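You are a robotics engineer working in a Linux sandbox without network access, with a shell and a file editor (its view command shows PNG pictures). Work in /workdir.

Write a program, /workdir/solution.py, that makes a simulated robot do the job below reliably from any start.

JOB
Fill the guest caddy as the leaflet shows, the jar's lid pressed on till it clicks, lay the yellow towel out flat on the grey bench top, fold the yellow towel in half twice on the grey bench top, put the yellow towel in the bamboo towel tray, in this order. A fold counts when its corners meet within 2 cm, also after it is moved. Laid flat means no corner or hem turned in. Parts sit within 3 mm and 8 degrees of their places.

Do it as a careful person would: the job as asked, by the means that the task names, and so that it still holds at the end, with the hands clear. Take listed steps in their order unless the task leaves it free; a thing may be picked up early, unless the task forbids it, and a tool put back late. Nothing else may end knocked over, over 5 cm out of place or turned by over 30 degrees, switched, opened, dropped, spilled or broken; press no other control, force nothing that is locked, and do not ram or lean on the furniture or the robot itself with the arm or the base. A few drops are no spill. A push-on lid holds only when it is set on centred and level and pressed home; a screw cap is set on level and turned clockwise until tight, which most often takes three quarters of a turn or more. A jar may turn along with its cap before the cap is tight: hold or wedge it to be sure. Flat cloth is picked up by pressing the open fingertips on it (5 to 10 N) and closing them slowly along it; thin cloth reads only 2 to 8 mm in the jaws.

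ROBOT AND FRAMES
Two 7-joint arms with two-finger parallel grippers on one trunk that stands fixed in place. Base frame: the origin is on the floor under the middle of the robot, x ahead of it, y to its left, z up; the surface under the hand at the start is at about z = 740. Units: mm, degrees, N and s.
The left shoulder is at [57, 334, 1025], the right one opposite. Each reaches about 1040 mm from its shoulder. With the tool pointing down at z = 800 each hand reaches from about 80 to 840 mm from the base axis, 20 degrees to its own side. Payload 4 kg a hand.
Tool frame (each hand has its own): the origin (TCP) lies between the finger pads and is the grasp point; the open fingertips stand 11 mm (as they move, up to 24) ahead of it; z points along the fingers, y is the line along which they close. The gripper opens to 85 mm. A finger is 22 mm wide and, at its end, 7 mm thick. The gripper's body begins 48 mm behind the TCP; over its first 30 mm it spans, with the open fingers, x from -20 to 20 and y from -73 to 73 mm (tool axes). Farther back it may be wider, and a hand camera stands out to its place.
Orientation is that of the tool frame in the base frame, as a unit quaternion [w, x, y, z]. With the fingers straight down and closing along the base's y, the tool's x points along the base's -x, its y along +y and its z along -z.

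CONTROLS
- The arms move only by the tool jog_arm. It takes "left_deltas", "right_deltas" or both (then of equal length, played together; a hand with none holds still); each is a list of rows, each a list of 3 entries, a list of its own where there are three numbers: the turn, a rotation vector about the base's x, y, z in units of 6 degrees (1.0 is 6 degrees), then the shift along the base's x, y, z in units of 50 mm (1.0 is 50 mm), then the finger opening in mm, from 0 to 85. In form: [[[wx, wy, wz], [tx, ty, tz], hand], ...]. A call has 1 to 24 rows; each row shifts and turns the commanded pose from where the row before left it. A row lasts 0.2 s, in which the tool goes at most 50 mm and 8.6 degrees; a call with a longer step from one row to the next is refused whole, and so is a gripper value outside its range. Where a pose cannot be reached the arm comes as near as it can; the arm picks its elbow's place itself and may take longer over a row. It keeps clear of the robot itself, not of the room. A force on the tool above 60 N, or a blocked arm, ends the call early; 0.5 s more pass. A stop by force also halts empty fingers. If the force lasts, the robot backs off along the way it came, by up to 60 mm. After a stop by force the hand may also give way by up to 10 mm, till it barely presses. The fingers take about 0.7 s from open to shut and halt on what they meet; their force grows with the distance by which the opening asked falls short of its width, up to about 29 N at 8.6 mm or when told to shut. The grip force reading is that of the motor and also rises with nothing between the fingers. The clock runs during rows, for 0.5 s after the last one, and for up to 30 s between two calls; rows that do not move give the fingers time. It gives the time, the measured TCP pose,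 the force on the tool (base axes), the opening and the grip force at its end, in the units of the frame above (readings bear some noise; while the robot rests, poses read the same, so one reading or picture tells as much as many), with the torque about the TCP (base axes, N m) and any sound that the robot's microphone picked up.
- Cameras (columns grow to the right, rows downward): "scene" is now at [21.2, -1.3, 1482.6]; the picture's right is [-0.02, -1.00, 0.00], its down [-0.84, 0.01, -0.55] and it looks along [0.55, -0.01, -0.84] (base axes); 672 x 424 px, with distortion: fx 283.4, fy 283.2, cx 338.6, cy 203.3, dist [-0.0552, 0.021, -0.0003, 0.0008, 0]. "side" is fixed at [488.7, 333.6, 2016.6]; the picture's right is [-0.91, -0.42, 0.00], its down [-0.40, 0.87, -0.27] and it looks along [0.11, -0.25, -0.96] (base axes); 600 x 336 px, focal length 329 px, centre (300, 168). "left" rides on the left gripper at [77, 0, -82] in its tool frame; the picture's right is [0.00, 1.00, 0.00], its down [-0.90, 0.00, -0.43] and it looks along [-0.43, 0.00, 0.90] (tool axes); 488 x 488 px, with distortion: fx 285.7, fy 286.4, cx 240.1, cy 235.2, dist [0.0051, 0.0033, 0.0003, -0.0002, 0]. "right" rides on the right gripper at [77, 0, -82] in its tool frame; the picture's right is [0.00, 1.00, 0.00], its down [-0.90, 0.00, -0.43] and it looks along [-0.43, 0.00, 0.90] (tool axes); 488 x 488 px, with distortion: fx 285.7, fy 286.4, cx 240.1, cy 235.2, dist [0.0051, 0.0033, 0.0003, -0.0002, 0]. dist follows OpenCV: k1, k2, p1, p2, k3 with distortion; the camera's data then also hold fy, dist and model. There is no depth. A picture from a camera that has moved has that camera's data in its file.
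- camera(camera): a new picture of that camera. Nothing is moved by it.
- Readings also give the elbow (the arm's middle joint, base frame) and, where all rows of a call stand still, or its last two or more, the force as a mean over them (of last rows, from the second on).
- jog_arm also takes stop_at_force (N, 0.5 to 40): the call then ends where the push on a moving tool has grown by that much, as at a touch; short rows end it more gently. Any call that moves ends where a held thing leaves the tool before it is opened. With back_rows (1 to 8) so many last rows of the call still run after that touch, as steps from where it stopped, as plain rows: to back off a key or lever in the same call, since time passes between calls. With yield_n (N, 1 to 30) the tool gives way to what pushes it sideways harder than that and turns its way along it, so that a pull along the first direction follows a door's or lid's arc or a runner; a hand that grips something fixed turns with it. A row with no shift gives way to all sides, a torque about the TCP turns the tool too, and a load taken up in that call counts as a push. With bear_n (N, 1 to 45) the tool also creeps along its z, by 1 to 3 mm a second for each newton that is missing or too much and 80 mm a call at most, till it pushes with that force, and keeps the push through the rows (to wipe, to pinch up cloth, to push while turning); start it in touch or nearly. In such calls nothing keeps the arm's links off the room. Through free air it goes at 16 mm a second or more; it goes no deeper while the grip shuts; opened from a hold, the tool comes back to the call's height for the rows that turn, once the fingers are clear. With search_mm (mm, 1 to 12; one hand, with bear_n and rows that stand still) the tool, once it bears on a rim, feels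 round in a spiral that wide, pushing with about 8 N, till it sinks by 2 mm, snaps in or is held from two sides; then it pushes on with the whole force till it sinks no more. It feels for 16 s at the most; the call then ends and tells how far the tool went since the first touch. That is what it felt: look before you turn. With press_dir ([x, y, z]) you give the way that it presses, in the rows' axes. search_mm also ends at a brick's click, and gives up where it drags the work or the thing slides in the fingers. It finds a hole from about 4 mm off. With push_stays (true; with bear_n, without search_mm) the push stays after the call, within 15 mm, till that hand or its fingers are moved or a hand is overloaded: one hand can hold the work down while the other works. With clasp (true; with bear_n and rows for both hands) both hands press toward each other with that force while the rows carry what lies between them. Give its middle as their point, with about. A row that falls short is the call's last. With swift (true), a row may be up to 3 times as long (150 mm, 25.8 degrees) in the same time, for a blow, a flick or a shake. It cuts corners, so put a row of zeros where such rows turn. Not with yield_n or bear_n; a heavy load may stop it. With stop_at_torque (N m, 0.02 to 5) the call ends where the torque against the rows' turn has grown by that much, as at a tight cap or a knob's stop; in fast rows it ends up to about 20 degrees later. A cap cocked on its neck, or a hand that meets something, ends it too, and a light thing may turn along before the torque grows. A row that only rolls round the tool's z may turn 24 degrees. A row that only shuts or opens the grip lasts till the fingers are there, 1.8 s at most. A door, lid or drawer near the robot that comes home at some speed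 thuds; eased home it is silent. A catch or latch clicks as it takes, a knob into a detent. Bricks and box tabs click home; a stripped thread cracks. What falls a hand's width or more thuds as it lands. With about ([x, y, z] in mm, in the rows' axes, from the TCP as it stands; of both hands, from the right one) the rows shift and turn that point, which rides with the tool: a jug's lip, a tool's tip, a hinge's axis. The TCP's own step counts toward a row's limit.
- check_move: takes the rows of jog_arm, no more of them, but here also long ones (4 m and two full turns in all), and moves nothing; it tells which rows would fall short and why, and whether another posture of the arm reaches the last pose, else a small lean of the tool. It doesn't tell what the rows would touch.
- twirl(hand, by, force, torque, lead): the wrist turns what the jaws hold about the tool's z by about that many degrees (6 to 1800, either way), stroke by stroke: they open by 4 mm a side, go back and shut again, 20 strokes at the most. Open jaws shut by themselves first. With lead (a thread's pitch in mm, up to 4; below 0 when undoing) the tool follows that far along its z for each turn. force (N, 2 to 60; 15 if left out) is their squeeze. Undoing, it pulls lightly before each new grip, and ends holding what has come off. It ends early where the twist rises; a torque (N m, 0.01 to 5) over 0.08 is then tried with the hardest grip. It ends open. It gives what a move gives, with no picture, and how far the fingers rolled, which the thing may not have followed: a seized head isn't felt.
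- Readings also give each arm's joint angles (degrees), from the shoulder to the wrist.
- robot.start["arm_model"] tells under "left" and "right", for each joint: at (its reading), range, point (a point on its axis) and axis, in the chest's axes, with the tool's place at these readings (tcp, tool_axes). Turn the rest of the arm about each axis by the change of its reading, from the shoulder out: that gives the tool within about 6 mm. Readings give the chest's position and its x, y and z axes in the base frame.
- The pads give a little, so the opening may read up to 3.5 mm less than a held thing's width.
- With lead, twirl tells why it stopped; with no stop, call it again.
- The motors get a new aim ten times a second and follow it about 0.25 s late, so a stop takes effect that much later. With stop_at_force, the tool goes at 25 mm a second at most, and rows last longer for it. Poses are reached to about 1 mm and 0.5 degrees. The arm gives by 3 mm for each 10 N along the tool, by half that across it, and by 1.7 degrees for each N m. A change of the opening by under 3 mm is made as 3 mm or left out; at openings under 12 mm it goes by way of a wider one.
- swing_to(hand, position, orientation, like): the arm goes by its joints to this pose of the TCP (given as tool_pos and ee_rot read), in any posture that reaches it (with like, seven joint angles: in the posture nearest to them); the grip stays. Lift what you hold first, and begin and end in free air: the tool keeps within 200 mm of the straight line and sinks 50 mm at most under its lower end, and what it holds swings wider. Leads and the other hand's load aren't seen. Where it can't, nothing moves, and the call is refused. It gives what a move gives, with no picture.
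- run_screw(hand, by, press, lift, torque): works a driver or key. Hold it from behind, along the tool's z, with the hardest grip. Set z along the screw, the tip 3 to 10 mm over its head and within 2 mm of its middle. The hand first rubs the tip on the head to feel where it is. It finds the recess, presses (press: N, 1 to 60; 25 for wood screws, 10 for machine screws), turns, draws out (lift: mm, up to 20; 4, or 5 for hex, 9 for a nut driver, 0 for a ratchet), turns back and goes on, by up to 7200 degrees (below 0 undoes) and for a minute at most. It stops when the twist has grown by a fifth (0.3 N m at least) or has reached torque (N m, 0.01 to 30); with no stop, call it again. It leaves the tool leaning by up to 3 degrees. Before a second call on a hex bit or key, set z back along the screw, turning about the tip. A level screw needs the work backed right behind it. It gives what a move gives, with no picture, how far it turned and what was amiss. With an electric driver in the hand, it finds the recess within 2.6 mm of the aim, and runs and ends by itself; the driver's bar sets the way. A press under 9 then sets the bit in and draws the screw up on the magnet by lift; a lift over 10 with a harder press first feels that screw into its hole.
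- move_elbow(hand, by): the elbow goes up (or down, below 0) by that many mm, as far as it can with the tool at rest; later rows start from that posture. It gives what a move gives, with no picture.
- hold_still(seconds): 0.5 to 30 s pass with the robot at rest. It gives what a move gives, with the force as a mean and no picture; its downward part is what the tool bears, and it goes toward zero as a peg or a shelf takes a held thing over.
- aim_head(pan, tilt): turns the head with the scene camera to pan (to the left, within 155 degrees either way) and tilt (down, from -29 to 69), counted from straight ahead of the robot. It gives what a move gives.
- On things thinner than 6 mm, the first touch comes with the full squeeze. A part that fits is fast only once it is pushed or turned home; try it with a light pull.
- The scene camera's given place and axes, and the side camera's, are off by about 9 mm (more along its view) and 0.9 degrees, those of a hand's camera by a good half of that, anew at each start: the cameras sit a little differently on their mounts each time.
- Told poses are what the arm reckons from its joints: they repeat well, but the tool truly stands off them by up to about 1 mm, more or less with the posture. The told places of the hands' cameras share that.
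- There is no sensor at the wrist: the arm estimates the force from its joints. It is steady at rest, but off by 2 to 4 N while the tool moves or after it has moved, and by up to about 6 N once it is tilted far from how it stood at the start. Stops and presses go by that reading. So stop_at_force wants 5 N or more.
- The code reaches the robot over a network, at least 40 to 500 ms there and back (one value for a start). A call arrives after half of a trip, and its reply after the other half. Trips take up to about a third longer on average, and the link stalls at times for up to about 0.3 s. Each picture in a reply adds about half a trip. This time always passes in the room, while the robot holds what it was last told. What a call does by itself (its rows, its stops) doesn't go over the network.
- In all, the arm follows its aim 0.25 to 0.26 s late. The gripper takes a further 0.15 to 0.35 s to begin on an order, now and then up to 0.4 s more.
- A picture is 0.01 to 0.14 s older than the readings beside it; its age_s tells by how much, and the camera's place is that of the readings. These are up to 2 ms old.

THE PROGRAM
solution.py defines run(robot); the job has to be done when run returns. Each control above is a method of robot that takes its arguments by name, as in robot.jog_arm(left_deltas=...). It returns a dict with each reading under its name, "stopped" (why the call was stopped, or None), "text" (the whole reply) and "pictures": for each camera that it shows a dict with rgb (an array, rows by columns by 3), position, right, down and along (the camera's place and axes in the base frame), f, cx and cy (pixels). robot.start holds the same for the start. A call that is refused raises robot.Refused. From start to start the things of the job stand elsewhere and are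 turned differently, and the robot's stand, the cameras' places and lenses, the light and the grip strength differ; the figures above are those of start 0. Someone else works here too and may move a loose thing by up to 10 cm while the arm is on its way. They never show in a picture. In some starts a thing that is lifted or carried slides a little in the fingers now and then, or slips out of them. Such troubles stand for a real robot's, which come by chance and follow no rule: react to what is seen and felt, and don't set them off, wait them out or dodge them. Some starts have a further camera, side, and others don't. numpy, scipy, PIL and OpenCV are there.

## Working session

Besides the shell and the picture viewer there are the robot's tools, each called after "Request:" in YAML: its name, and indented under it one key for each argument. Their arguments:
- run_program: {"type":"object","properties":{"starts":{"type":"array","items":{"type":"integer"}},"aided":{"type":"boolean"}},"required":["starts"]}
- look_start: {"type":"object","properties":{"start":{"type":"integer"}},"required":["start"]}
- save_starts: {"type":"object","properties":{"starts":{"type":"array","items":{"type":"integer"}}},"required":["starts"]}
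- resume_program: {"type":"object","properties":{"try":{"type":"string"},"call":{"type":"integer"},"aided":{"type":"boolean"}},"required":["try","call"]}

Start 0 reads:
time_s: 0.0
left_tool_pos: [502.4, 296.1, 983.3]
left_ee_rot: [0.001, -0.001, 1.0, -0.001]
left_contact_force: [0.0, 0.0, 0.0]
left_ft_torque: [0.0, 0.0, 0.0]
left_opening: 85.0
left_gripper_force: 0.1
left_joint angles: [-35.2, 36.9, -66.6, 90.2, 34.6, 76.0, 144.1]
left_elbow: [257.1, 480.0, 1365.0]
right_tool_pos: [443.8, -121.3, 1089.3]
right_ee_rot: [0.0, 0.0, 1.0, 0.0]
right_contact_force: [0.0, 0.0, 0.0]
right_ft_torque: [0.0, 0.0, 0.0]
right_opening: 85.0
right_gripper_force: 0.2
right_joint angles: [6.5, 20.1, -32.4, 77.2, 10.7, 85.7, 141.8]
right_elbow: [200.8, -319.9, 1421.0]
chest position: [-0.0, 0.2, 1024.8]
chest axes: [[1.0, 0.0, 0.0], [0.0, 1.0, 0.0], [0.0, 0.0, 1.0]]
head pan, tilt: [-1.0, 56.8]
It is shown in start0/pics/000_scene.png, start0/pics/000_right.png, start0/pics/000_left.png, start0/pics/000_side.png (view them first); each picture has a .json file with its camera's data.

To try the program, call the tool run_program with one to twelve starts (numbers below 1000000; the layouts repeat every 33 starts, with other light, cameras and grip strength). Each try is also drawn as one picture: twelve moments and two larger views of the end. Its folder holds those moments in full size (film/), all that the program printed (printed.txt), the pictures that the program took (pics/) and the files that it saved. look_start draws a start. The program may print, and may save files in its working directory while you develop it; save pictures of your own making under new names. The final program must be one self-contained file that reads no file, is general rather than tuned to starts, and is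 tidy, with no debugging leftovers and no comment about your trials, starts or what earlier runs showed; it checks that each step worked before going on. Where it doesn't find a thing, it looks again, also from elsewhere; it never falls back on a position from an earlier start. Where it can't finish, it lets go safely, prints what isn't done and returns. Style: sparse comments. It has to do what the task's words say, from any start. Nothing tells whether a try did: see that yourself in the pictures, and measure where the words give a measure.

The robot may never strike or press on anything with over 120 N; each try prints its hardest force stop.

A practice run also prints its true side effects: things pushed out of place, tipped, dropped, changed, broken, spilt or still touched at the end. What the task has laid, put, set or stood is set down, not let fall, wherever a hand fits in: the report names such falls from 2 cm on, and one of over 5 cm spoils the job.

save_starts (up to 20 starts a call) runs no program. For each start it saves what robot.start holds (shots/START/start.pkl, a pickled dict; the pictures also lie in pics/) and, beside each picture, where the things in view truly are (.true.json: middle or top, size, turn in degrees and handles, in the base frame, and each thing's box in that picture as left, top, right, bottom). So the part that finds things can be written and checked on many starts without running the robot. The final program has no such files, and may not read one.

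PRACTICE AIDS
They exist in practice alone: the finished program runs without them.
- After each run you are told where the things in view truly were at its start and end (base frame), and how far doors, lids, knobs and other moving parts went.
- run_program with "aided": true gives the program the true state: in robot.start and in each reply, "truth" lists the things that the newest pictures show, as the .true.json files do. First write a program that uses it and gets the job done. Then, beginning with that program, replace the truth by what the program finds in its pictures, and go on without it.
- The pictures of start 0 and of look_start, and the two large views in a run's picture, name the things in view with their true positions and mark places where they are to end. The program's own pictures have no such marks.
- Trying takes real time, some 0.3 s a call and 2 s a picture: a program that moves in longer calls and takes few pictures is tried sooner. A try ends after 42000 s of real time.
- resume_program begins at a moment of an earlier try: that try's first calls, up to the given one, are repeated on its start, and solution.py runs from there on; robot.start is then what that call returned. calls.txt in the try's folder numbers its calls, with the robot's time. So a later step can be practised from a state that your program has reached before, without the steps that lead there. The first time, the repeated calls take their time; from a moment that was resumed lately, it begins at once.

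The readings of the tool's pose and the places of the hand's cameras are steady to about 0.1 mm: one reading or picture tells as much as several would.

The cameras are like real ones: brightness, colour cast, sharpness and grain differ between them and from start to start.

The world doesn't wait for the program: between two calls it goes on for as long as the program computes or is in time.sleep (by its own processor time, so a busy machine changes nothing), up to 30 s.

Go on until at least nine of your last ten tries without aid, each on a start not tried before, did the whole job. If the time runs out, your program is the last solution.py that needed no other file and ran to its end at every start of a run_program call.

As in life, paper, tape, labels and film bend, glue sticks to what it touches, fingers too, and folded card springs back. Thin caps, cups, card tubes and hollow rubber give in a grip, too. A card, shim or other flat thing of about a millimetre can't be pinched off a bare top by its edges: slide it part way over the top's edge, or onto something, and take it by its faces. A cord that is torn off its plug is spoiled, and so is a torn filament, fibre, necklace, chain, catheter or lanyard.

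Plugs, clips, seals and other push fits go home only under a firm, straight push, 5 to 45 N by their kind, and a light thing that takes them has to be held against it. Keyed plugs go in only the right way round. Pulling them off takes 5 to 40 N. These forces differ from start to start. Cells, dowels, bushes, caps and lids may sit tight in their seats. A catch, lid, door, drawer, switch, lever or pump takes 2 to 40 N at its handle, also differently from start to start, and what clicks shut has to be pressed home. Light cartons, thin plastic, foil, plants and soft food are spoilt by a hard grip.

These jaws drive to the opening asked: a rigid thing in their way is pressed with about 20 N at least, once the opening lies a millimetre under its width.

```bash
cd /workdir && ls -laR . | head -50 && cat start0/pics/*.json && nproc && free -g && python3 -c "import sys, numpy, scipy, cv2, PIL; print(sys.version, numpy.__version__, scipy.__version__, cv2.__version__, PIL.__version__)"; pip list 2>/dev/null
```

```text
.:
total 16
drwxr-xr-x  4 agent agent 4096 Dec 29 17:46 .
drwxr-xr-x 22 root  root  4096 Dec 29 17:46 ..
drwxr-xr-x  2 agent agent 4096 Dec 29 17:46 pics
drwxr-xr-x  3 agent agent 4096 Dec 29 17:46 start0

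./pics:
total 8
drwxr-xr-x 2 agent agent 4096 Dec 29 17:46 .
drwxr-xr-x 4 agent agent 4096 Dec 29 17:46 ..

./start0:
total 12
drwxr-xr-x 3 agent agent 4096 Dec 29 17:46 .
drwxr-xr-x 4 agent agent 4096 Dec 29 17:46 ..
drwxr-xr-x 2 agent agent 4096 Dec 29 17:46 pics

./start0/pics:
total 1232
drwxr-xr-x 2 agent agent   4096 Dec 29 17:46 .
drwxr-xr-x 3 agent agent   4096 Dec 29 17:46 ..
-rw-r--r-- 1 agent agent    270 Jan  1  1970 000_left.json
-rw-r--r-- 1 agent agent 285892 Jan  1  1970 000_left.png
-rw-r--r-- 1 agent agent    265 Jan  1  1970 000_right.json
-rw-r--r-- 1 agent agent 274554 Jan  1  1970 000_right.png
-rw-r--r-- 1 agent agent    272 Jan  1  1970 000_scene.json
-rw-r--r-- 1 agent agent 360288 Jan  1  1970 000_scene.png
-rw-r--r-- 1 agent agent    197 Jan  1  1970 000_side.json
-rw-r--r-- 1 agent agent 308323 Jan  1  1970 000_side.png
{"position": [426.4, 295.8, 1064.0], "right": [-0.0018, 1.0, -0.0006], "down": [0.902, 0.0019, 0.4317], "along": [0.4317, 0.0002, -0.902], "f": 285.7, "cx": 240.1, "cy": 235.2, "fy": 286.4, "dist": [0.0051, 0.0033, 0.0003, -0.0002, 0], "model": "radial", "age_s": 0.033}{"position": [366.1, -121.0, 1170.9], "right": [0.0, 1.0, 0.0001], "down": [0.9028, -0.0001, 0.43], "along": [0.43, 0.0001, -0.9028], "f": 285.7, "cx": 240.1, "cy": 235.2, "fy": 286.4, "dist": [0.0051, 0.0033, 0.0003, -0.0002, 0], "model": "radial", "age_s": 0.031}{"position": [21.2, -1.3, 1482.6], "right": [-0.0173, -0.9999, 0.0], "down": [-0.8363, 0.0144, -0.5481], "along": [0.548, -0.0095, -0.8364], "f": 283.4, "cx": 338.6, "cy": 203.3, "fy": 283.2, "dist": [-0.0552, 0.021, -0.0003, 0.0008, 0], "model": "radial", "age_s": 0.021}{"position": [488.7, 333.6, 2016.6], "right": [-0.9081, -0.4188, 0.0], "down": [-0.4028, 0.8735, -0.2733], "along": [0.1144, -0.2482,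 -0.9619], "f": 328.6, "cx": 300.0, "cy": 168.0, "age_s": 0.091}2
               total        used        free      shared  buff/cache   available
Mem:               3           0           3           0           0           3
Swap:              0           0           0
3.13.15 (main, Aug  5 2026, 12:25:43) [GCC 15.3.0] 2.3.5 1.16.1 4.12.0 12.3.0
```

View /workdir/start0/pics/000_scene.png

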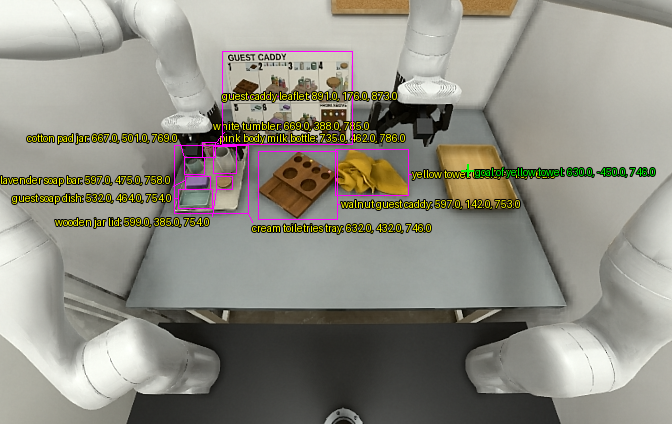

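View /workdir/start0/pics/000_right.png

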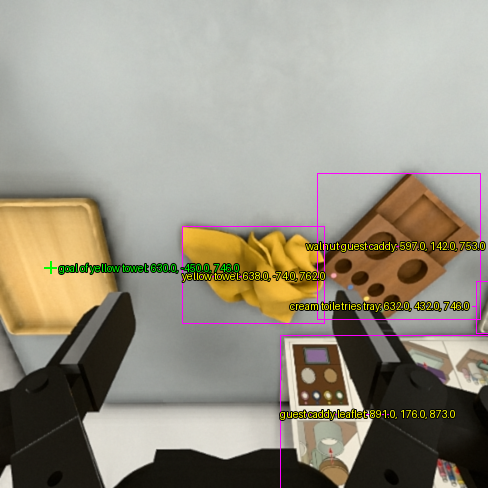

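View /workdir/start0/pics/000_left.png

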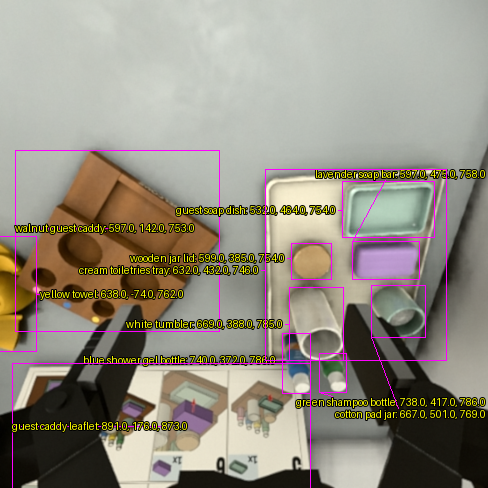

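View /workdir/start0/pics/000_side.png

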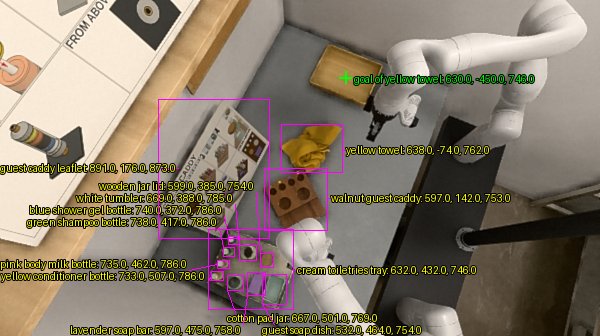

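Request:
save_starts:
  starts: [0,1,2,3,4,5,6,7,8,9,10,11,12,13,14,15,16,17,18,19]

```text
shots/0: start.pkl, pics/000_scene.true.json, pics/000_right.true.json, pics/000_left.true.json, pics/000_side.true.json
shots/1: start.pkl, pics/000_scene.true.json, pics/000_right.true.json, pics/000_left.true.json, pics/000_side.true.json
shots/2: start.pkl, pics/000_scene.true.json, pics/000_right.true.json, pics/000_left.true.json, pics/000_side.true.json
shots/3: start.pkl, pics/000_scene.true.json, pics/000_right.true.json, pics/000_left.true.json, pics/000_side.true.json
shots/4: start.pkl, pics/000_scene.true.json, pics/000_right.true.json, pics/000_left.true.json, pics/000_side.true.json
shots/5: start.pkl, pics/000_scene.true.json, pics/000_right.true.json, pics/000_left.true.json, pics/000_side.true.json
shots/6: start.pkl, pics/000_scene.true.json, pics/000_right.true.json, pics/000_left.true.json, pics/000_side.true.json
shots/7: start.pkl, pics/000_scene.true.json, pics/000_right.true.json, pics/000_left.true.json, pics/000_side.true.json
shots/8: start.pkl, pics/000_scene.true.json, pics/000_right.true.json, pics/000_left.true.json, pics/000_side.true.json
shots/9: start.pkl, pics/000_scene.true.json, pics/000_right.true.json, pics/000_left.true.json, pics/000_side.true.json
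shots/10: start.pkl, pics/000_scene.true.json, pics/000_right.true.json, pics/000_left.true.json, pics/000_side.true.json
shots/11: start.pkl, pics/000_scene.true.json, pics/000_right.true.json, pics/000_left.true.json, pics/000_side.true.json
shots/12: start.pkl, pics/000_scene.true.json, pics/000_right.true.json, pics/000_left.true.json, pics/000_side.true.json
shots/13: start.pkl, pics/000_scene.true.json, pics/000_right.true.json, pics/000_left.true.json, pics/000_side.true.json
shots/14: start.pkl, pics/000_scene.true.json, pics/000_right.true.json, pics/000_left.true.json, pics/000_side.true.json
shots/15: start.pkl, pics/000_scene.true.json, pics/000_right.true.json, pics/000_left.true.json, pics/000_side.true.json
shots/16: start.pkl, pics/000_scene.true.json, pics/000_right.true.json, pics/000_left.true.json, pics/000_side.true.json
shots/17: start.pkl, pics/000_scene.true.json, pics/000_right.true.json, pics/000_left.true.json, pics/000_side.true.json
shots/18: start.pkl, pics/000_scene.true.json, pics/000_right.true.json, pics/000_left.true.json, pics/000_side.true.json
shots/19: start.pkl, pics/000_scene.true.json, pics/000_right.true.json, pics/000_left.true.json
```

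```bash
cd /workdir && ls -la shots/0 shots/0/pics && cat shots/0/pics/000_scene.true.json && python3 -c "
import pickle
d=pickle.load(open('shots/0/start.pkl','rb'))
for k,v in d.items():
    if k=='pictures':
        for c,p in v.items():
            print(c,{a:(b if a!='rgb' else b.shape) for a,b in p.items()})
    else: print(k,':',v)
"
```

```text
shots/0:
total 2840
drwxr-xr-x  3 agent agent    4096 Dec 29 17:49 .
drwxr-xr-x 22 agent agent    4096 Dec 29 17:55 ..
drwxr-xr-x  2 agent agent    4096 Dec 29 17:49 pics
-rw-r--r--  1 agent agent 2893888 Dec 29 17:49 start.pkl

shots/0/pics:
total 1220
drwxr-xr-x 2 agent agent   4096 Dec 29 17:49 .
drwxr-xr-x 3 agent agent   4096 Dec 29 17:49 ..
-rw-r--r-- 1 agent agent    270 Jan  1  1970 000_left.json
-rw-r--r-- 1 agent agent 274797 Jan  1  1970 000_left.png
-rw-r--r-- 1 agent agent   2638 Jan  1  1970 000_left.true.json
-rw-r--r-- 1 agent agent    265 Jan  1  1970 000_right.json
-rw-r--r-- 1 agent agent 281013 Jan  1  1970 000_right.png
-rw-r--r-- 1 agent agent   2438 Jan  1  1970 000_right.true.json
-rw-r--r-- 1 agent agent    272 Jan  1  1970 000_scene.json
-rw-r--r-- 1 agent agent 354143 Jan  1  1970 000_scene.png
-rw-r--r-- 1 agent agent   2611 Jan  1  1970 000_scene.true.json
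-rw-r--r-- 1 agent agent    197 Jan  1  1970 000_side.json
-rw-r--r-- 1 agent agent 290170 Jan  1  1970 000_side.png
-rw-r--r-- 1 agent agent   2698 Jan  1  1970 000_side.true.json
{"time_s": 0.0, "things": [{"name": "walnut guest caddy", "centre": [597.0, 142.0, 753.0], "size": [170.0, 200.0, 26.0], "yaw": -128.0, "tilt": 0, "foot_top_z": [740.0, 766.0], "box": [258, 151, 337, 219]}, {"name": "green shampoo bottle", "centre": [738.0, 417.0, 786.0], "size": [28.0, 28.0, 80.0], "yaw": -87.0, "tilt": 0, "foot_top_z": [746.0, 826.0]}, {"name": "yellow conditioner bottle", "centre": [733.0, 507.0, 786.0], "size": [28.0, 28.0, 80.0], "yaw": -87.0, "tilt": 0, "foot_top_z": [746.0, 826.0]}, {"name": "blue shower gel bottle", "centre": [740.0, 372.0, 786.0], "size": [28.0, 28.0, 80.0], "yaw": -87.0, "tilt": 0, "foot_top_z": [746.0, 826.0]}, {"name": "pink body milk bottle", "centre": [735.0, 462.0, 786.0], "size": [28.0, 28.0, 80.0], "yaw": -87.0, "tilt": 0, "foot_top_z": [746.0, 826.0], "box": [202, 142, 215, 157]}, {"name": "cotton pad jar", "centre": [667.0, 501.0, 769.0], "size": [48.0, 48.0, 46.0], "yaw": -173.0, "tilt": 0, "foot_top_z": [746.0, 792.0], "box": [184, 157, 204, 174]}, {"name": "white tumbler", "centre": [669.0, 388.0, 785.0], "size": [50.0, 50.0, 78.0], "yaw": -87.0, "tilt": 0, "foot_top_z": [746.0, 824.0], "box": [213, 146, 236, 173]}, {"name": "guest soap dish", "centre": [532.0, 464.0, 754.0], "size": [92.0, 60.0, 17.0], "yaw": -87.0, "tilt": 0, "foot_top_z": [746.0, 763.0], "box": [178, 189, 212, 208]}, {"name": "lavender soap bar", "centre": [597.0, 475.0, 758.0], "size": [70.0, 40.0, 24.0], "yaw": -87.0, "tilt": 0, "foot_top_z": [746.0, 770.0], "box": [185, 176, 210, 189]}, {"name": "wooden jar lid", "centre": [599.0, 385.0, 754.0], "size": [48.0, 48.0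, 17.0], "yaw": -87.0, "tilt": 0, "foot_top_z": [746.0, 763.0], "box": [216, 176, 232, 189]}, {"name": "yellow towel", "centre": [638.0, -74.0, 762.0], "corners": [[608.0, 18.0, 760.0], [550.0, -215.0, 747.0], [598.0, -216.0, 745.0], [742.0, -32.0, 759.0]], "top_z": 804.0, "own_corners": [[625.0, 11.0, 743.0], [557.0, -100.0, 752.0], [550.0, -215.0, 747.0], [670.0, 14.0, 776.0]], "lies_open": 0.25, "box": [335, 149, 408, 195]}, {"name": "grey bench top", "top": [600.0, -10.0, 740.0], "size": [1140.0, 780.0], "yaw": -90.0}, {"name": "bamboo towel tray", "top": [630.0, -450.0, 746.0], "size": [196.0, 246.0], "yaw": -90.0}, {"name": "cream toiletries tray", "centre": [632.0, 432.0, 746.0], "size": [200.0, 280.0, 13.0], "yaw": -87.0, "tilt": 0, "foot_top_z": [740.0, 753.0], "box": [174, 145, 248, 213]}, {"name": "guest caddy leaflet", "centre": [891.0, 176.0, 873.0], "size": [420.0, 193.0, 265.0], "yaw": -90.0, "tilt": 0, "foot_top_z": [740.0, 1005.0], "box": [222, 51, 352, 144]}]}stopped : None
text : time_s: 0.0
left_tool_pos: [502.4, 296.1, 983.3]
left_ee_rot: [0.001, -0.001, 1.0, -0.001]
left_contact_force: [0.0, 0.0, 0.0]
left_ft_torque: [0.0, 0.0, 0.0]
left_opening: 85.0
left_gripper_force: 0.1
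left_joint angles: [-35.2, 36.9, -66.6, 90.2, 34.6, 76.0, 144.1]
left_elbow: [257.1, 480.0, 1365.0]
right_tool_pos: [443.8, -121.3, 1089.3]
right_ee_rot: [0.0, 0.0, 1.0, 0.0]
right_contact_force: [0.0, 0.0, 0.0]
right_ft_torque: [0.0, 0.0, 0.0]
right_opening: 85.0
right_gripper_force: 0.2
right_joint angles: [6.5, 20.1, -32.4, 77.2, 10.7, 85.7, 141.8]
right_elbow: [200.8, -319.9, 1421.0]
chest position: [-0.0, 0.2, 1024.8]
chest axes: [[1.0, 0.0, 0.0], [0.0, 1.0, 0.0], [0.0, 0.0, 1.0]]
head pan, tilt: [-1.0, 56.8]
time_s : 0.0
left_tool_pos : [502.4, 296.1, 983.3]
left_ee_rot : [0.001, -0.001, 1.0, -0.001]
left_contact_force : [0.0, 0.0, 0.0]
left_ft_torque : [0.0, 0.0, 0.0]
left_opening : 85.0
left_gripper_force : 0.1
left_joint angles : [-35.2, 36.9, -66.6, 90.2, 34.6, 76.0, 144.1]
left_elbow : [257.1, 480.0, 1365.0]
right_tool_pos : [443.8, -121.3, 1089.3]
right_ee_rot : [0.0, 0.0, 1.0, 0.0]
right_contact_force : [0.0, 0.0, 0.0]
right_ft_torque : [0.0, 0.0, 0.0]
right_opening : 85.0
right_gripper_force : 0.2
right_joint angles : [6.5, 20.1, -32.4, 77.2, 10.7, 85.7, 141.8]
right_elbow : [200.8, -319.9, 1421.0]
chest position : [-0.0, 0.2, 1024.8]
chest axes : [[1.0, 0.0, 0.0], [0.0, 1.0, 0.0], [0.0, 0.0, 1.0]]
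head pan, tilt : [-1.0, 56.8]
scene {'position': array([ 2.1200e+01, -1.3000e+00,  1.4826e+03]), 'right': array([-0.0173, -0.9999,  0.    ]), 'down': array([-0.8363,  0.0144, -0.5481]), 'along': array([ 0.548 , -0.0095, -0.8364]), 'f': 283.4, 'cx': 338.6, 'cy': 203.3, 'fy': 283.2, 'dist': array([-0.0552,  0.021 , -0.0003,  0.0008,  0.    ]), 'model': 'radial', 'age_s': 0.021, 'rgb': (424, 672, 3)}
right {'position': array([ 366.1, -121. , 1170.9]), 'right': array([0.e+00, 1.e+00, 1.e-04]), 'down': array([ 9.028e-01, -1.000e-04,  4.300e-01]), 'along': array([ 4.300e-01,  1.000e-04, -9.028e-01]), 'f': 285.7, 'cx': 240.1, 'cy': 235.2, 'fy': 286.4, 'dist': array([ 0.0051,  0.0033,  0.0003, -0.0002,  0.    ]), 'model': 'radial', 'age_s': 0.031, 'rgb': (488, 488, 3)}
left {'position': array([ 426.4,  295.8, 1064. ]), 'right': array([-1.8e-03,  1.0e+00, -6.0e-04]), 'down': array([0.902 , 0.0019, 0.4317]), 'along': array([ 4.317e-01,  2.000e-04, -9.020e-01]), 'f': 285.7, 'cx': 240.1, 'cy': 235.2, 'fy': 286.4, 'dist': array([ 0.0051,  0.0033,  0.0003, -0.0002,  0.    ]), 'model': 'radial', 'age_s': 0.033, 'rgb': (488, 488, 3)}
side {'position': array([ 488.7,  333.6, 2016.6]), 'right': array([-0.9081, -0.4188,  0.    ]), 'down': array([-0.4028,  0.8735, -0.2733]), 'along': array([ 0.1144, -0.2482, -0.9619]), 'f': 328.6, 'cx': 300.0, 'cy': 168.0, 'age_s': 0.091, 'rgb': (336, 600, 3)}
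arm_model : {'left': {'at': [-35.17, 36.86, -66.63, 90.18, 34.56, 75.97, 144.08], 'range': [[-175.0, 175.0], [-126.0, 126.0], [-175.0, 175.0], [2.0, 145.0], [-175.0, 175.0], [-117.0, 117.0], [-175.0, 175.0]], 'point': [[60.0, 330.0, -128.4], [56.9, 334.4, 0.0], [156.4, 412.3, 168.3], [257.2, 480.2, 340.2], [418.8, 356.9, 293.6], [502.0, 296.5, 268.1], [502.2, 296.2, 100.7]], 'axis': [[0.0, 0.0, -1.0], [-0.576, 0.8175, 0.0], [0.4903, 0.3455, 0.8001], [0.372, 0.7473, -0.5506], [0.7866, -0.5687, -0.2404], [0.5859, 0.8104, 0.0], [0.0017, -0.0012, -1.0]], 'slides': [False, False, False, False, False, False, False], 'tcp': [502.4, 296.0, -41.4], 'tool_axes': [[-1.0, -0.001, -0.0017], [-0.001, 1.0, -0.0012], [0.0017, -0.0012, -1.0]]}, 'right': {'at': [6.54, 20.11, -32.43, 77.18, 10.66, 85.73, 141.79], 'range': [[-175.0, 175.0], [-126.0, 126.0], [-175.0, 175.0], [2.0, 145.0], [-175.0, 175.0], [-117.0, 117.0], [-175.0, 175.0]], 'point': [[60.0, -330.0, -128.4], [60.6, -335.3, 0.0], [133.2, -333.4, 197.5], [201.3, -320.2, 396.3], [360.9, -186.8, 381.9], [443.8, -121.4, 374.0], [443.7, -121.3, 206.5]], 'axis': [[0.0, 0.0, 1.0], [-0.114, 0.9935, 0.0], [-0.3416, -0.0392, -0.939], [-0.5964, 0.7812, 0.1844], [-0.784, -0.6162, 0.0747], [-0.6179, 0.7862, -0.0001], [0.0, 0.0002, 1.0]], 'slides': [False, False, False, False, False, False, False], 'tcp': [443.7, -121.3, 64.5], 'tool_axes': [[-1.0, 0.0007, 0.0], [0.0007, 1.0, -0.0002], [0.0, -0.0002, -1.0]]}}
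```

Request:
save_starts:
  starts: [20,21,22,23,24,25,26,27,28,29,30,31,32]

```text
shots/20: start.pkl, pics/000_scene.true.json, pics/000_right.true.json, pics/000_left.true.json, pics/000_side.true.json
shots/21: start.pkl, pics/000_scene.true.json, pics/000_right.true.json, pics/000_left.true.json, pics/000_side.true.json
shots/22: start.pkl, pics/000_scene.true.json, pics/000_right.true.json, pics/000_left.true.json, pics/000_side.true.json
shots/23: start.pkl, pics/000_scene.true.json, pics/000_right.true.json, pics/000_left.true.json, pics/000_side.true.json
shots/24: start.pkl, pics/000_scene.true.json, pics/000_right.true.json, pics/000_left.true.json, pics/000_side.true.json
shots/25: start.pkl, pics/000_scene.true.json, pics/000_right.true.json, pics/000_left.true.json, pics/000_side.true.json
shots/26: start.pkl, pics/000_scene.true.json, pics/000_right.true.json, pics/000_left.true.json, pics/000_side.true.json
shots/27: start.pkl, pics/000_scene.true.json, pics/000_right.true.json, pics/000_left.true.json, pics/000_side.true.json
shots/28: start.pkl, pics/000_scene.true.json, pics/000_right.true.json, pics/000_left.true.json, pics/000_side.true.json
shots/29: start.pkl, pics/000_scene.true.json, pics/000_right.true.json, pics/000_left.true.json, pics/000_side.true.json
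shots/30: start.pkl, pics/000_scene.true.json, pics/000_right.true.json, pics/000_left.true.json, pics/000_side.true.json
shots/31: start.pkl, pics/000_scene.true.json, pics/000_right.true.json, pics/000_left.true.json, pics/000_side.true.json
shots/32: start.pkl, pics/000_scene.true.json, pics/000_right.true.json, pics/000_left.true.json, pics/000_side.true.json
```

```bash
cd /workdir && mkdir -p v && python3 -c "
import cv2, numpy as np
for k in range(4):
    ims=[cv2.imread(f'shots/{i}/pics/000_scene.png')[0:340,60:620] for i in range(9*k,min(33,9*k+9))]
    for j,im in enumerate(ims): cv2.putText(im,str(9*k+j),(10,30),0,1,(0,0,255),2)
    while len(ims)<9: ims.append(ims[0]*0)
    cv2.imwrite(f'v/sheet{k}.png',np.vstack([np.hstack(ims[r*3:r*3+3]) for r in range(3)]))
"
python3 -c "
import json,glob
for i in range(33):
    T={}
    for f in glob.glob(f'shots/{i}/pics/*.true.json'):
        for t in json.load(open(f))['things']: T[t['name']]=t
    print('==',i)
    for n,t in T.items():
        if 'towel' in n and 'tray' not in n: print('  ',n,t['centre'],t['top_z'],t['lies_open'])
        elif i<3 or 'caddy' in n or 'tray' in n or 'bench' in n: print('  ',n,t.get('centre',t.get('top')),t['size'],t['yaw'])
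" > v/all.txt; head -120 v/all.txt
```

```text
== 0
   walnut guest caddy [597.0, 142.0, 753.0] [170.0, 200.0, 26.0] -128.0
   green shampoo bottle [738.0, 417.0, 786.0] [28.0, 28.0, 80.0] -87.0
   yellow conditioner bottle [733.0, 507.0, 786.0] [28.0, 28.0, 80.0] -87.0
   blue shower gel bottle [740.0, 372.0, 786.0] [28.0, 28.0, 80.0] -87.0
   pink body milk bottle [735.0, 462.0, 786.0] [28.0, 28.0, 80.0] -87.0
   cotton pad jar [667.0, 501.0, 769.0] [48.0, 48.0, 46.0] -173.0
   white tumbler [669.0, 388.0, 785.0] [50.0, 50.0, 78.0] -87.0
   guest soap dish [532.0, 464.0, 754.0] [92.0, 60.0, 17.0] -87.0
   lavender soap bar [597.0, 475.0, 758.0] [70.0, 40.0, 24.0] -87.0
   wooden jar lid [599.0, 385.0, 754.0] [48.0, 48.0, 17.0] -87.0
   yellow towel [638.0, -74.0, 762.0] 804.0 0.25
   grey bench top [600.0, -10.0, 740.0] [1140.0, 780.0] -90.0
   bamboo towel tray [630.0, -450.0, 746.0] [196.0, 246.0] -90.0
   cream toiletries tray [632.0, 432.0, 746.0] [200.0, 280.0, 13.0] -87.0
   guest caddy leaflet [891.0, 176.0, 873.0] [420.0, 193.0, 265.0] -90.0
== 1
   walnut guest caddy [639.0, 139.0, 753.0] [170.0, 200.0, 26.0] 8.0
   green shampoo bottle [730.0, 423.0, 786.0] [28.0, 28.0, 80.0] -87.0
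   yellow conditioner bottle [725.0, 513.0, 786.0] [28.0, 28.0, 80.0] -87.0
   blue shower gel bottle [732.0, 378.0, 786.0] [28.0, 28.0, 80.0] -87.0
   pink body milk bottle [727.0, 468.0, 786.0] [28.0, 28.0, 80.0] -87.0
   cotton pad jar [656.0, 489.0, 769.0] [48.0, 48.0, 46.0] -87.0
   white tumbler [661.0, 394.0, 785.0] [50.0, 50.0, 78.0] -87.0
   guest soap dish [524.0, 470.0, 754.0] [92.0, 60.0, 17.0] -87.0
   lavender soap bar [589.0, 481.0, 758.0] [70.0, 40.0, 24.0] -87.0
   wooden jar lid [591.0, 391.0, 754.0] [48.0, 48.0, 17.0] -87.0
   yellow towel [624.0, -106.0, 762.0] 800.0 0.26
   grey bench top [600.0, -10.0, 740.0] [1140.0, 780.0] -90.0
   bamboo towel tray [630.0, -450.0, 754.0] [210.0, 260.0, 28.0] -90.0
   cream toiletries tray [624.0, 437.0, 746.0] [200.0, 280.0, 13.0] -87.0
== 2
   walnut guest caddy [603.0, 138.0, 753.0] [170.0, 200.0, 26.0] -1.0
   green shampoo bottle [726.0, 401.0, 786.0] [28.0, 28.0, 80.0] -94.0
   yellow conditioner bottle [732.0, 491.0, 786.0] [28.0, 28.0, 80.0] -94.0
   blue shower gel bottle [723.0, 357.0, 786.0] [28.0, 28.0, 80.0] -94.0
   pink body milk bottle [729.0, 446.0, 786.0] [28.0, 28.0, 80.0] -94.0
   cotton pad jar [661.0, 476.0, 769.0] [48.0, 48.0, 46.0] -94.0
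   white tumbler [655.0, 381.0, 785.0] [50.0, 50.0, 78.0] -94.0
   guest soap dish [528.0, 473.0, 754.0] [92.0, 60.0, 17.0] -94.0
   lavender soap bar [594.0, 475.0, 758.0] [70.0, 40.0, 24.0] -94.0
   wooden jar lid [585.0, 386.0, 754.0] [48.0, 48.0, 17.0] -94.0
   yellow towel [726.0, -122.0, 761.0] 798.0 0.26
   grey bench top [600.0, -10.0, 740.0] [1140.0, 780.0] -90.0
   bamboo towel tray [630.0, -450.0, 746.0] [196.0, 246.0] -90.0
   cream toiletries tray [623.0, 428.0, 746.0] [200.0, 280.0, 13.0] -94.0
== 3
   walnut guest caddy [503.0, 121.0, 753.0] [170.0, 200.0, 26.0] -66.0
   yellow towel [712.0, -177.0, 762.0] 812.0 0.26
   grey bench top [600.0, -60.0, 740.0] [1140.0, 780.0] -90.0
   bamboo towel tray [630.0, -500.0, 754.0] [210.0, 260.0, 28.0] -90.0
   cream toiletries tray [628.0, 375.0, 746.0] [200.0, 280.0, 13.0] -88.0
== 4
   walnut guest caddy [569.0, 158.0, 753.0] [170.0, 200.0, 26.0] 158.0
   yellow towel [611.0, -77.0, 762.0] 800.0 0.26
   grey bench top [600.0, -10.0, 740.0] [1140.0, 780.0] -90.0
   bamboo towel tray [630.0, -450.0, 746.0] [196.0, 246.0] -90.0
   cream toiletries tray [625.0, 438.0, 746.0] [200.0, 280.0, 13.0] -92.0
== 5
   walnut guest caddy [529.0, 145.0, 753.0] [170.0, 200.0, 26.0] -112.0
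   yellow towel [615.0, -117.0, 763.0] 803.0 0.26
   grey bench top [600.0, -10.0, 740.0] [1140.0, 780.0] -90.0
   bamboo towel tray [630.0, -450.0, 754.0] [210.0, 260.0, 28.0] -90.0
   cream toiletries tray [620.0, 420.0, 746.0] [200.0, 280.0, 13.0] -90.0
== 6
   walnut guest caddy [578.0, 163.0, 753.0] [170.0, 200.0, 26.0] 163.0
   yellow towel [735.0, -127.0, 761.0] 802.0 0.26
   grey bench top [600.0, -10.0, 740.0] [1140.0, 780.0] -90.0
   bamboo towel tray [630.0, -450.0, 746.0] [196.0, 246.0] -90.0
   cream toiletries tray [629.0, 420.0, 746.0] [200.0, 280.0, 13.0] -85.0
== 7
   walnut guest caddy [608.0, 111.0, 753.0] [170.0, 200.0, 26.0] -171.0
   yellow towel [739.0, -125.0, 763.0] 810.0 0.26
   grey bench top [600.0, -10.0, 740.0] [1140.0, 780.0] -90.0
   bamboo towel tray [630.0, -450.0, 746.0] [196.0, 246.0] -90.0
   cream toiletries tray [637.0, 445.0, 746.0] [200.0, 280.0, 13.0] -90.0
== 8
   walnut guest caddy [597.0, 161.0, 753.0] [170.0, 200.0, 26.0] 23.0
   yellow towel [628.0, -79.0, 761.0] 798.0 0.26
   grey bench top [600.0, -10.0, 740.0] [1140.0, 780.0] -90.0
   bamboo towel tray [630.0, -450.0, 754.0] [210.0, 260.0, 28.0] -90.0
   cream toiletries tray [630.0, 422.0, 746.0] [200.0, 280.0, 13.0] -91.0
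== 9
   walnut guest caddy [553.0, 152.0, 753.0] [170.0, 200.0, 26.0] 177.0
   yellow towel [652.0, -84.0, 761.0] 800.0 0.26
   grey bench top [600.0, -10.0, 740.0] [1140.0, 780.0] -90.0
   bamboo towel tray [630.0, -450.0, 746.0] [196.0, 246.0] -90.0
   cream toiletries tray [620.0, 439.0, 746.0] [200.0, 280.0, 13.0] -93.0
== 10
   walnut guest caddy [636.0, 179.0, 753.0] [170.0, 200.0, 26.0] 169.0
   yellow towel [741.0, -127.0, 762.0] 802.0 0.26
   grey bench top [600.0, -10.0, 740.0] [1140.0, 780.0] -90.0
   bamboo towel tray [630.0, -450.0, 746.0] [196.0, 246.0] -90.0
   cream toiletries tray [620.0, 420.0, 746.0] [200.0, 280.0, 13.0] -90.0
   guest caddy leaflet [884.0, 191.0, 873.0] [420.0, 193.0, 265.0] -92.0
== 11
   walnut guest caddy [614.0, 190.0, 753.0] [170.0, 200.0, 26.0] -112.0
   yellow towel [622.0, -98.0, 762.0] 801.0 0.25
   grey bench top [600.0, -10.0, 740.0] [1140.0, 780.0] -90.0
   bamboo towel tray [630.0, -450.0, 746.0] [196.0, 246.0] -90.0
   cream toiletries tray [624.0, 442.0, 746.0] [200.0, 280.0, 13.0] -86.0
== 12
   walnut guest caddy [607.0, 97.0, 753.0] [170.0, 200.0, 26.0] -125.0
   yellow towel [692.0, -171.0, 763.0] 808.0 0.25
   grey bench top [600.0, -60.0, 740.0] [1140.0, 780.0] -90.0
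   bamboo towel tray [630.0, -500.0, 754.0] [210.0, 260.0, 28.0] -90.0
   cream toiletries tray [621.0, 376.0, 746.0] [200.0, 280.0, 13.0] -88.0
   guest caddy leaflet [888.0, 132.0, 873.0] [420.0, 193.0, 265.0] -93.0
== 13
   walnut guest caddy [547.0, 138.0, 753.0] [170.0, 200.0, 26.0] 172.0
   yellow towel [621.0, -93.0, 762.0] 802.0 0.26
   grey bench top [600.0, -10.0, 740.0] [1140.0, 780.0] -90.0
   bamboo towel tray [630.0, -450.0, 754.0] [210.0, 260.0, 28.0] -90.0
   cream toiletries tray [622.0, 430.0, 746.0] [200.0, 280.0, 13.0] -88.0
== 14
   walnut guest caddy [599.0, 170.0, 753.0] [170.0, 200.0, 26.0] -137.0
   yellow towel [697.0, -124.0, 762.0] 796.0 0.25
   grey bench top [600.0, -10.0, 740.0] [1140.0, 780.0] -90.0
   bamboo towel tray [630.0, -450.0, 746.0] [196.0, 246.0] -90.0
   cream toiletries tray [631.0, 438.0, 746.0] [200.0, 280.0, 13.0] -89.0
```

View /workdir/v/sheet0.png

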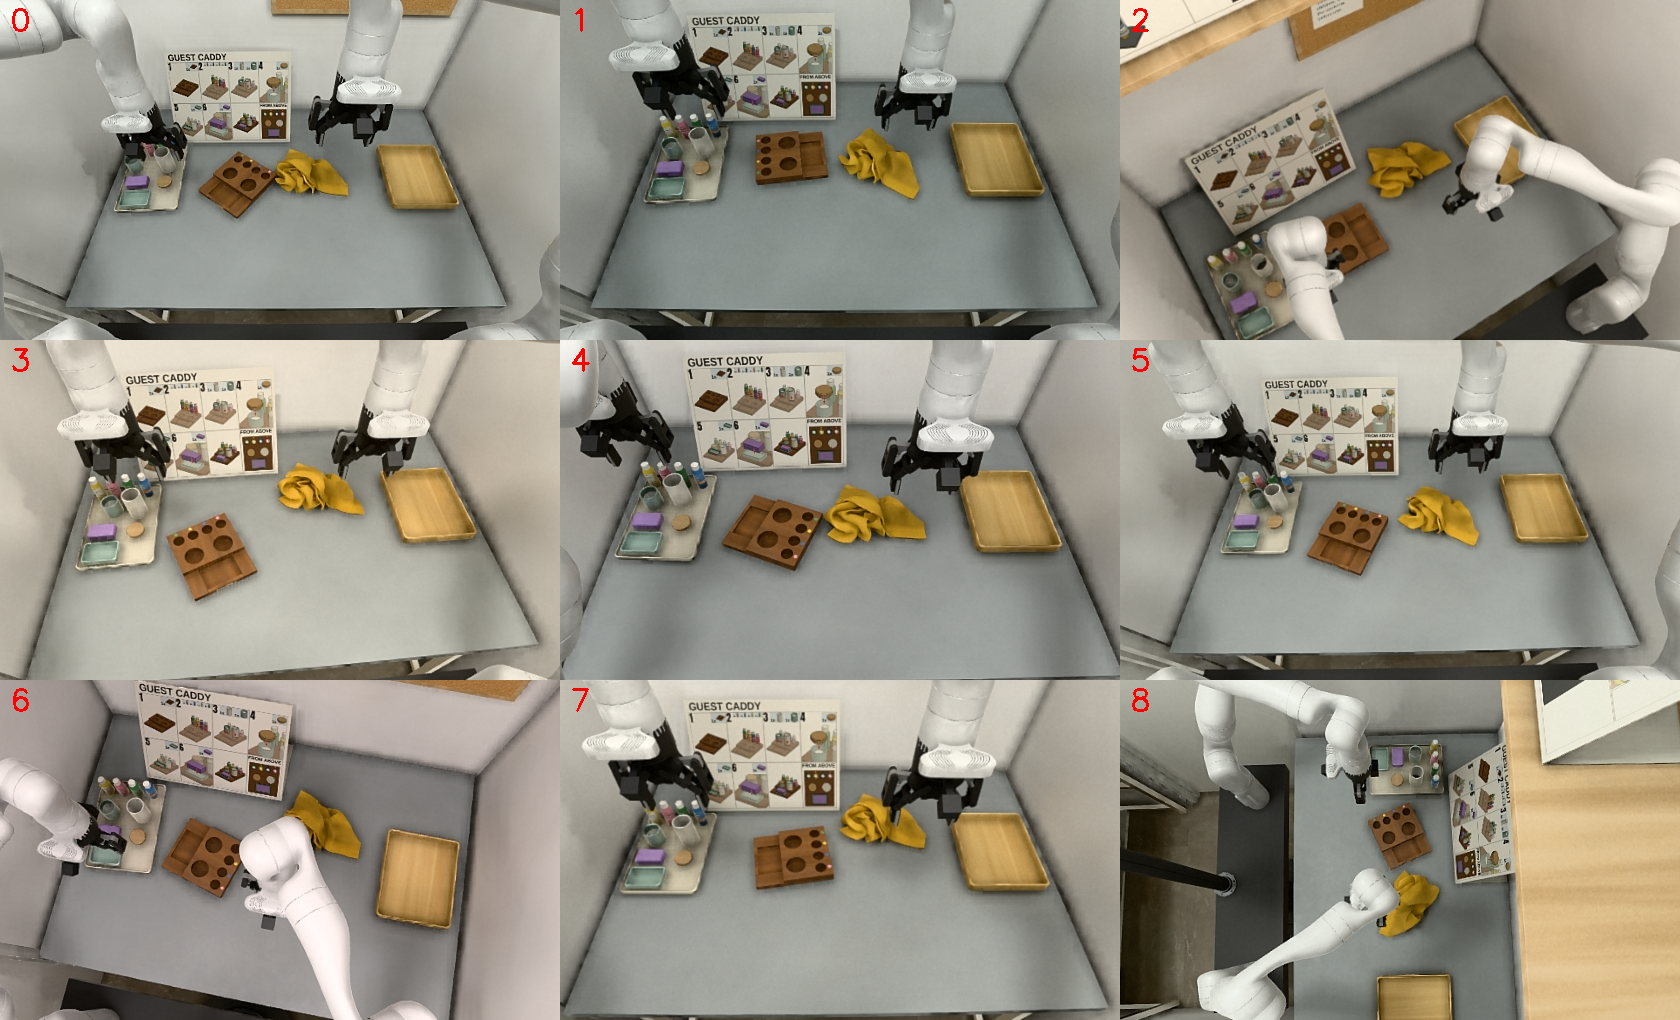

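```bash
cd /workdir && python3 -c "
import json,glob,pickle
import numpy as np
np.set_printoptions(precision=2,suppress=True,linewidth=200)
for i in range(33):
    d=pickle.load(open(f'shots/{i}/start.pkl','rb'))
    T={}
    for f in glob.glob(f'shots/{i}/pics/*.true.json'):
        for t in json.load(open(f))['things']: T[t['name']]=t
    p=d['pictures']['scene']; h=d['pictures']['left']
    g=lambda n:(T[n].get('centre',T[n].get('top'))[:2]+[T[n]['yaw']]) if n in T else None
    print(i,'cam',p['position'],p['rgb'].shape[:2],round(p['f']),d.get('head pan, tilt'),'side' in d['pictures'],'hf',h['f'],h['rgb'].shape[0],'caddy',g('walnut guest caddy'),'tray',g('cream toiletries tray'),'bench',T['grey bench top']['top'],'bamb',g('bamboo towel tray'),'leaf',g('guest caddy leaflet'), 'tow',T['yellow towel']['centre'][:2])
" | sed 's/\.0\b//g'
python3 -c "
import pickle
for i in (2,6,8):
    d=pickle.load(open(f'/workdir/shots/{i}/start.pkl','rb')); print(d['text'][-400:]); print(list(d.keys()))
"
```

```text
0 cam [  21.2   -1.3 1482.6] (424, 672) 283 [-1, 56.8] True hf 285.7 488 caddy [597, 142, -128] tray [632, 432, -87] bench [600, -10, 740] bamb [630, -450, -90] leaf [891, 176, -90] tow [638, -74]
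1 cam [  20.7   -0.9 1481.9] (424, 672) 325 [-0.7, 57.2] True hf 285.7 488 caddy [639, 139, 8] tray [624, 437, -87] bench [600, -10, 740] bamb [630, -450, -90] leaf None tow [624, -106]
2 cam [ 137.2  273.  2324.9] (424, 672) 557 None True hf 285.7 488 caddy [603, 138, -1] tray [623, 428, -94] bench [600, -10, 740] bamb [630, -450, -90] leaf None tow [726, -122]
3 cam [  21.1   -6.8 1482.7] (424, 672) 332 [-5, 56.6] True hf 285.7 488 caddy [503, 121, -66] tray [628, 375, -88] bench [600, -60, 740] bamb [630, -500, -90] leaf None tow [712, -177]
4 cam [  22.3   -1.1 1483.7] (424, 672) 364 [-0.8, 55.9] True hf 285.7 488 caddy [569, 158, 158] tray [625, 438, -92] bench [600, -10, 740] bamb [630, -450, -90] leaf None tow [611, -77]
5 cam [  20.2   -0.9 1481.5] (424, 672) 299 [-0.7, 57.6] True hf 285.7 488 caddy [529, 145, -112] tray [620, 420, -90] bench [600, -10, 740] bamb [630, -450, -90] leaf None tow [615, -117]
6 cam [ 257.4 -131.4 2015.7] (424, 672) 448 None True hf 285.7 488 caddy [578, 163, 163] tray [629, 420, -85] bench [600, -10, 740] bamb [630, -450, -90] leaf None tow [735, -127]
7 cam [  23.2   -1.7 1484.7] (424, 672) 345 [-1.2, 55.2] True hf 285.7 488 caddy [608, 111, -171] tray [637, 445, -90] bench [600, -10, 740] bamb [630, -450, -90] leaf None tow [739, -125]
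8 cam [ 575.  -167.5 2065. ] (424, 672) 361 None True hf 285.7 488 caddy [597, 161, 23] tray [630, 422, -91] bench [600, -10, 740] bamb [630, -450, -90] leaf None tow [628, -79]
9 cam [  13.9    4.8 1475.6] (424, 672) 315 [3.9, 62.2] True hf 285.7 488 caddy [553, 152, 177] tray [620, 439, -93] bench [600, -10, 740] bamb [630, -450, -90] leaf None tow [652, -84]
10 cam [  17.7   -2.  1479. ] (424, 672) 348 [-1.6, 59.5] True hf 285.7 488 caddy [636, 179, 169] tray [620, 420, -90] bench [600, -10, 740] bamb [630, -450, -90] leaf [884, 191, -92] tow [741, -127]
11 cam [  21.7    1.5 1483. ] (424, 672) 332 [1.1, 56.4] True hf 285.7 488 caddy [614, 190, -112] tray [624, 442, -86] bench [600, -10, 740] bamb [630, -450, -90] leaf None tow [622, -98]
12 cam [  19.6  -10.5 1481.5] (424, 672) 292 [-7.9, 57.5] True hf 285.7 488 caddy [607, 97, -125] tray [621, 376, -88] bench [600, -60, 740] bamb [630, -500, -90] leaf [888, 132, -93] tow [692, -171]
13 cam [  20.     1.3 1481.3] (424, 672) 324 [1, 57.7] True hf 285.7 488 caddy [547, 138, 172] tray [622, 430, -88] bench [600, -10, 740] bamb [630, -450, -90] leaf None tow [621, -93]
14 cam [  86.7  232.6 2313.2] (424, 672) 557 None True hf 285.7 488 caddy [599, 170, -137] tray [631, 438, -89] bench [600, -10, 740] bamb [630, -450, -90] leaf None tow [697, -124]
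15 cam [  22.8    0.8 1484.2] (424, 672) 276 [0.6, 55.5] True hf 285.7 488 caddy [599, 160, -33] tray [636, 422, -89] bench [600, -10, 740] bamb [630, -450, -90] leaf None tow [631, -79]
16 cam [ 341.7  193.4 1990.9] (424, 672) 494 None True hf 285.7 488 caddy [661, 36, -7] tray [670, 320, -90] bench [650, -110, 740] bamb [680, -550, -90] leaf None tow [690, -209]
17 cam [ 240.3 -330.6 2005.7] (424, 672) 376 None True hf 285.7 488 caddy [551, 49, 47] tray [620, 320, -90] bench [600, -110, 740] bamb [630, -550, -90] leaf None tow [618, -215]
18 cam [  97.  -219.3 2327.5] (424, 672) 504 None True hf 285.7 488 caddy [611, 179, 152] tray [629, 435, -94] bench [600, -10, 740] bamb [630, -450, -90] leaf None tow [700, -104]
19 cam [ 267.9  -83.7 2024.8] (424, 672) 508 None False hf 285.7 488 caddy [569, 148, -85] tray [633, 417, -89] bench [600, -10, 740] bamb [630, -450, -90] leaf None tow [655, -97]
20 cam [  19.4   -4.  1480.7] (424, 672) 341 [-3, 58.1] True hf 285.7 488 caddy [500, 118, -116] tray [624, 430, -94] bench [600, -10, 740] bamb [630, -450, -90] leaf None tow [605, -115]
21 cam [ 258.9  209.5 2000.8] (424, 672) 500 None True hf 285.7 488 caddy [596, 176, 21] tray [632, 424, -90] bench [600, -10, 740] bamb [630, -450, -90] leaf [890, 190, -90] tow [635, -93]
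22 cam [ 137.1  263.6 2326.4] (424, 672) 557 None True hf 285.7 488 caddy [604, 169, 139] tray [629, 436, -89] bench [600, -10, 740] bamb [630, -450, -90] leaf None tow [628, -92]
23 cam [ 116.7  518.9 1837.4] (424, 672) 501 None True hf 285.7 488 caddy [547, 169, -172] tray [620, 420, -90] bench [600, -10, 740] bamb [630, -450, -90] leaf [887, 159, -88] tow [631, -70]
24 cam [ 678.8  449.  1998.2] (424, 672) 381 None True hf 285.7 488 caddy [612, 196, 156] tray [619, 487, -94] bench [600, 40, 740] bamb [630, -400, -90] leaf None tow [595, -55]
25 cam [  21.     5.3 1482.5] (424, 672) 317 [3.9, 56.8] True hf 285.7 488 caddy [599, 209, -174] tray [629, 486, -96] bench [600, 40, 740] bamb [630, -400, -90] leaf None tow [625, -55]
26 cam [ 263.9  223.9 2009.3] (424, 672) 503 None True hf 285.7 488 caddy [587, 170, -48] tray [625, 436, -91] bench [600, -10, 740] bamb [630, -450, -90] leaf [888, 201, -92] tow [612, -123]
27 cam [ 578.4  300.3 2017.7] (424, 672) 384 None True hf 285.7 488 caddy [651, 117, -7] tray [628, 382, -86] bench [600, -60, 740] bamb [630, -500, -90] leaf None tow [631, -152]
28 cam [  19.4   -8.1 1481. ] (424, 672) 299 [-6.1, 57.9] True hf 285.7 488 caddy [597, 126, -162] tray [630, 384, -94] bench [600, -60, 740] bamb [630, -500, -90] leaf None tow [642, -145]
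29 cam [  62.3  314.5 2298.5] (424, 672) 557 None True hf 285.7 488 caddy [601, 209, 115] tray [620, 470, -90] bench [600, 40, 740] bamb [630, -400, -90] leaf [874, 253, -90] tow [633, -72]
30 cam [  19.    11.9 1481. ] (424, 672) 305 [9.1, 57.9] True hf 285.7 488 caddy [524, 247, -49] tray None bench [600, 90, 740] bamb [630, -350, -90] leaf None tow [623, -9]
31 cam [ 269.2  238.1 1989.2] (424, 672) 502 None True hf 285.7 488 caddy [523, 94, 28] tray [625, 383, -88] bench [600, -60, 740] bamb [630, -500, -90] leaf None tow [689, -174]
32 cam [ 697.3  459.4 2012.1] (424, 672) 372 None True hf 285.7 488 caddy [568, 220, 15] tray [618, 530, -92] bench [600, 90, 740] bamb [630, -350, -90] leaf None tow [644, 2]
 1427.0]
right_tool_pos: [439.6, -134.5, 1087.8]
right_ee_rot: [0.0, 0.0, 1.0, 0.0]
right_contact_force: [0.0, 0.0, 0.0]
right_ft_torque: [0.0, 0.0, 0.0]
right_opening: 85.2
right_gripper_force: 0.0
right_joint angles: [4.4, 18.7, -32.6, 79.3, 10.0, 84.9, 143.4]
right_elbow: [192.2, -326.0, 1423.9]
chest position: [-0.1, -0.2, 1024.9]
chest axes: [[1.0, 0.0, 0.0], [0.0, 1.0, 0.0], [0.0, 0.0, 1.0]]
['stopped', 'text', 'time_s', 'left_tool_pos', 'left_ee_rot', 'left_contact_force', 'left_ft_torque', 'left_opening', 'left_gripper_force', 'left_joint angles', 'left_elbow', 'right_tool_pos', 'right_ee_rot', 'right_contact_force', 'right_ft_torque', 'right_opening', 'right_gripper_force', 'right_joint angles', 'right_elbow', 'chest position', 'chest axes', 'pictures', 'arm_model']
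, 1410.9]
right_tool_pos: [453.2, -78.9, 1064.7]
right_ee_rot: [0.0, 0.0, 1.0, 0.0]
right_contact_force: [0.0, 0.0, 0.0]
right_ft_torque: [0.0, 0.0, 0.0]
right_opening: 85.2
right_gripper_force: 0.0
right_joint angles: [19.6, 23.0, -20.0, 75.5, 7.8, 82.7, 140.9]
right_elbow: [215.1, -281.1, 1412.9]
chest position: [-0.1, -0.1, 1024.7]
chest axes: [[1.0, 0.0, 0.0], [0.0, 1.0, 0.0], [0.0, 0.0, 1.0]]
['stopped', 'text', 'time_s', 'left_tool_pos', 'left_ee_rot', 'left_contact_force', 'left_ft_torque', 'left_opening', 'left_gripper_force', 'left_joint angles', 'left_elbow', 'right_tool_pos', 'right_ee_rot', 'right_contact_force', 'right_ft_torque', 'right_opening', 'right_gripper_force', 'right_joint angles', 'right_elbow', 'chest position', 'chest axes', 'pictures', 'arm_model']
.9]
right_tool_pos: [533.5, -98.1, 990.3]
right_ee_rot: [0.001, -0.001, 1.0, -0.002]
right_contact_force: [0.0, 0.0, 0.0]
right_ft_torque: [0.0, 0.0, 0.0]
right_opening: 85.1
right_gripper_force: 0.0
right_joint angles: [8.3, 36.0, -33.0, 72.1, 19.4, 77.2, 139.7]
right_elbow: [302.9, -300.9, 1367.0]
chest position: [0.1, -0.0, 1024.8]
chest axes: [[1.0, 0.0, 0.0], [0.0, 1.0, 0.0], [0.0, 0.0, 1.0]]
['stopped', 'text', 'time_s', 'left_tool_pos', 'left_ee_rot', 'left_contact_force', 'left_ft_torque', 'left_opening', 'left_gripper_force', 'left_joint angles', 'left_elbow', 'right_tool_pos', 'right_ee_rot', 'right_contact_force', 'right_ft_torque', 'right_opening', 'right_gripper_force', 'right_joint angles', 'right_elbow', 'chest position', 'chest axes', 'pictures', 'arm_model']
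```

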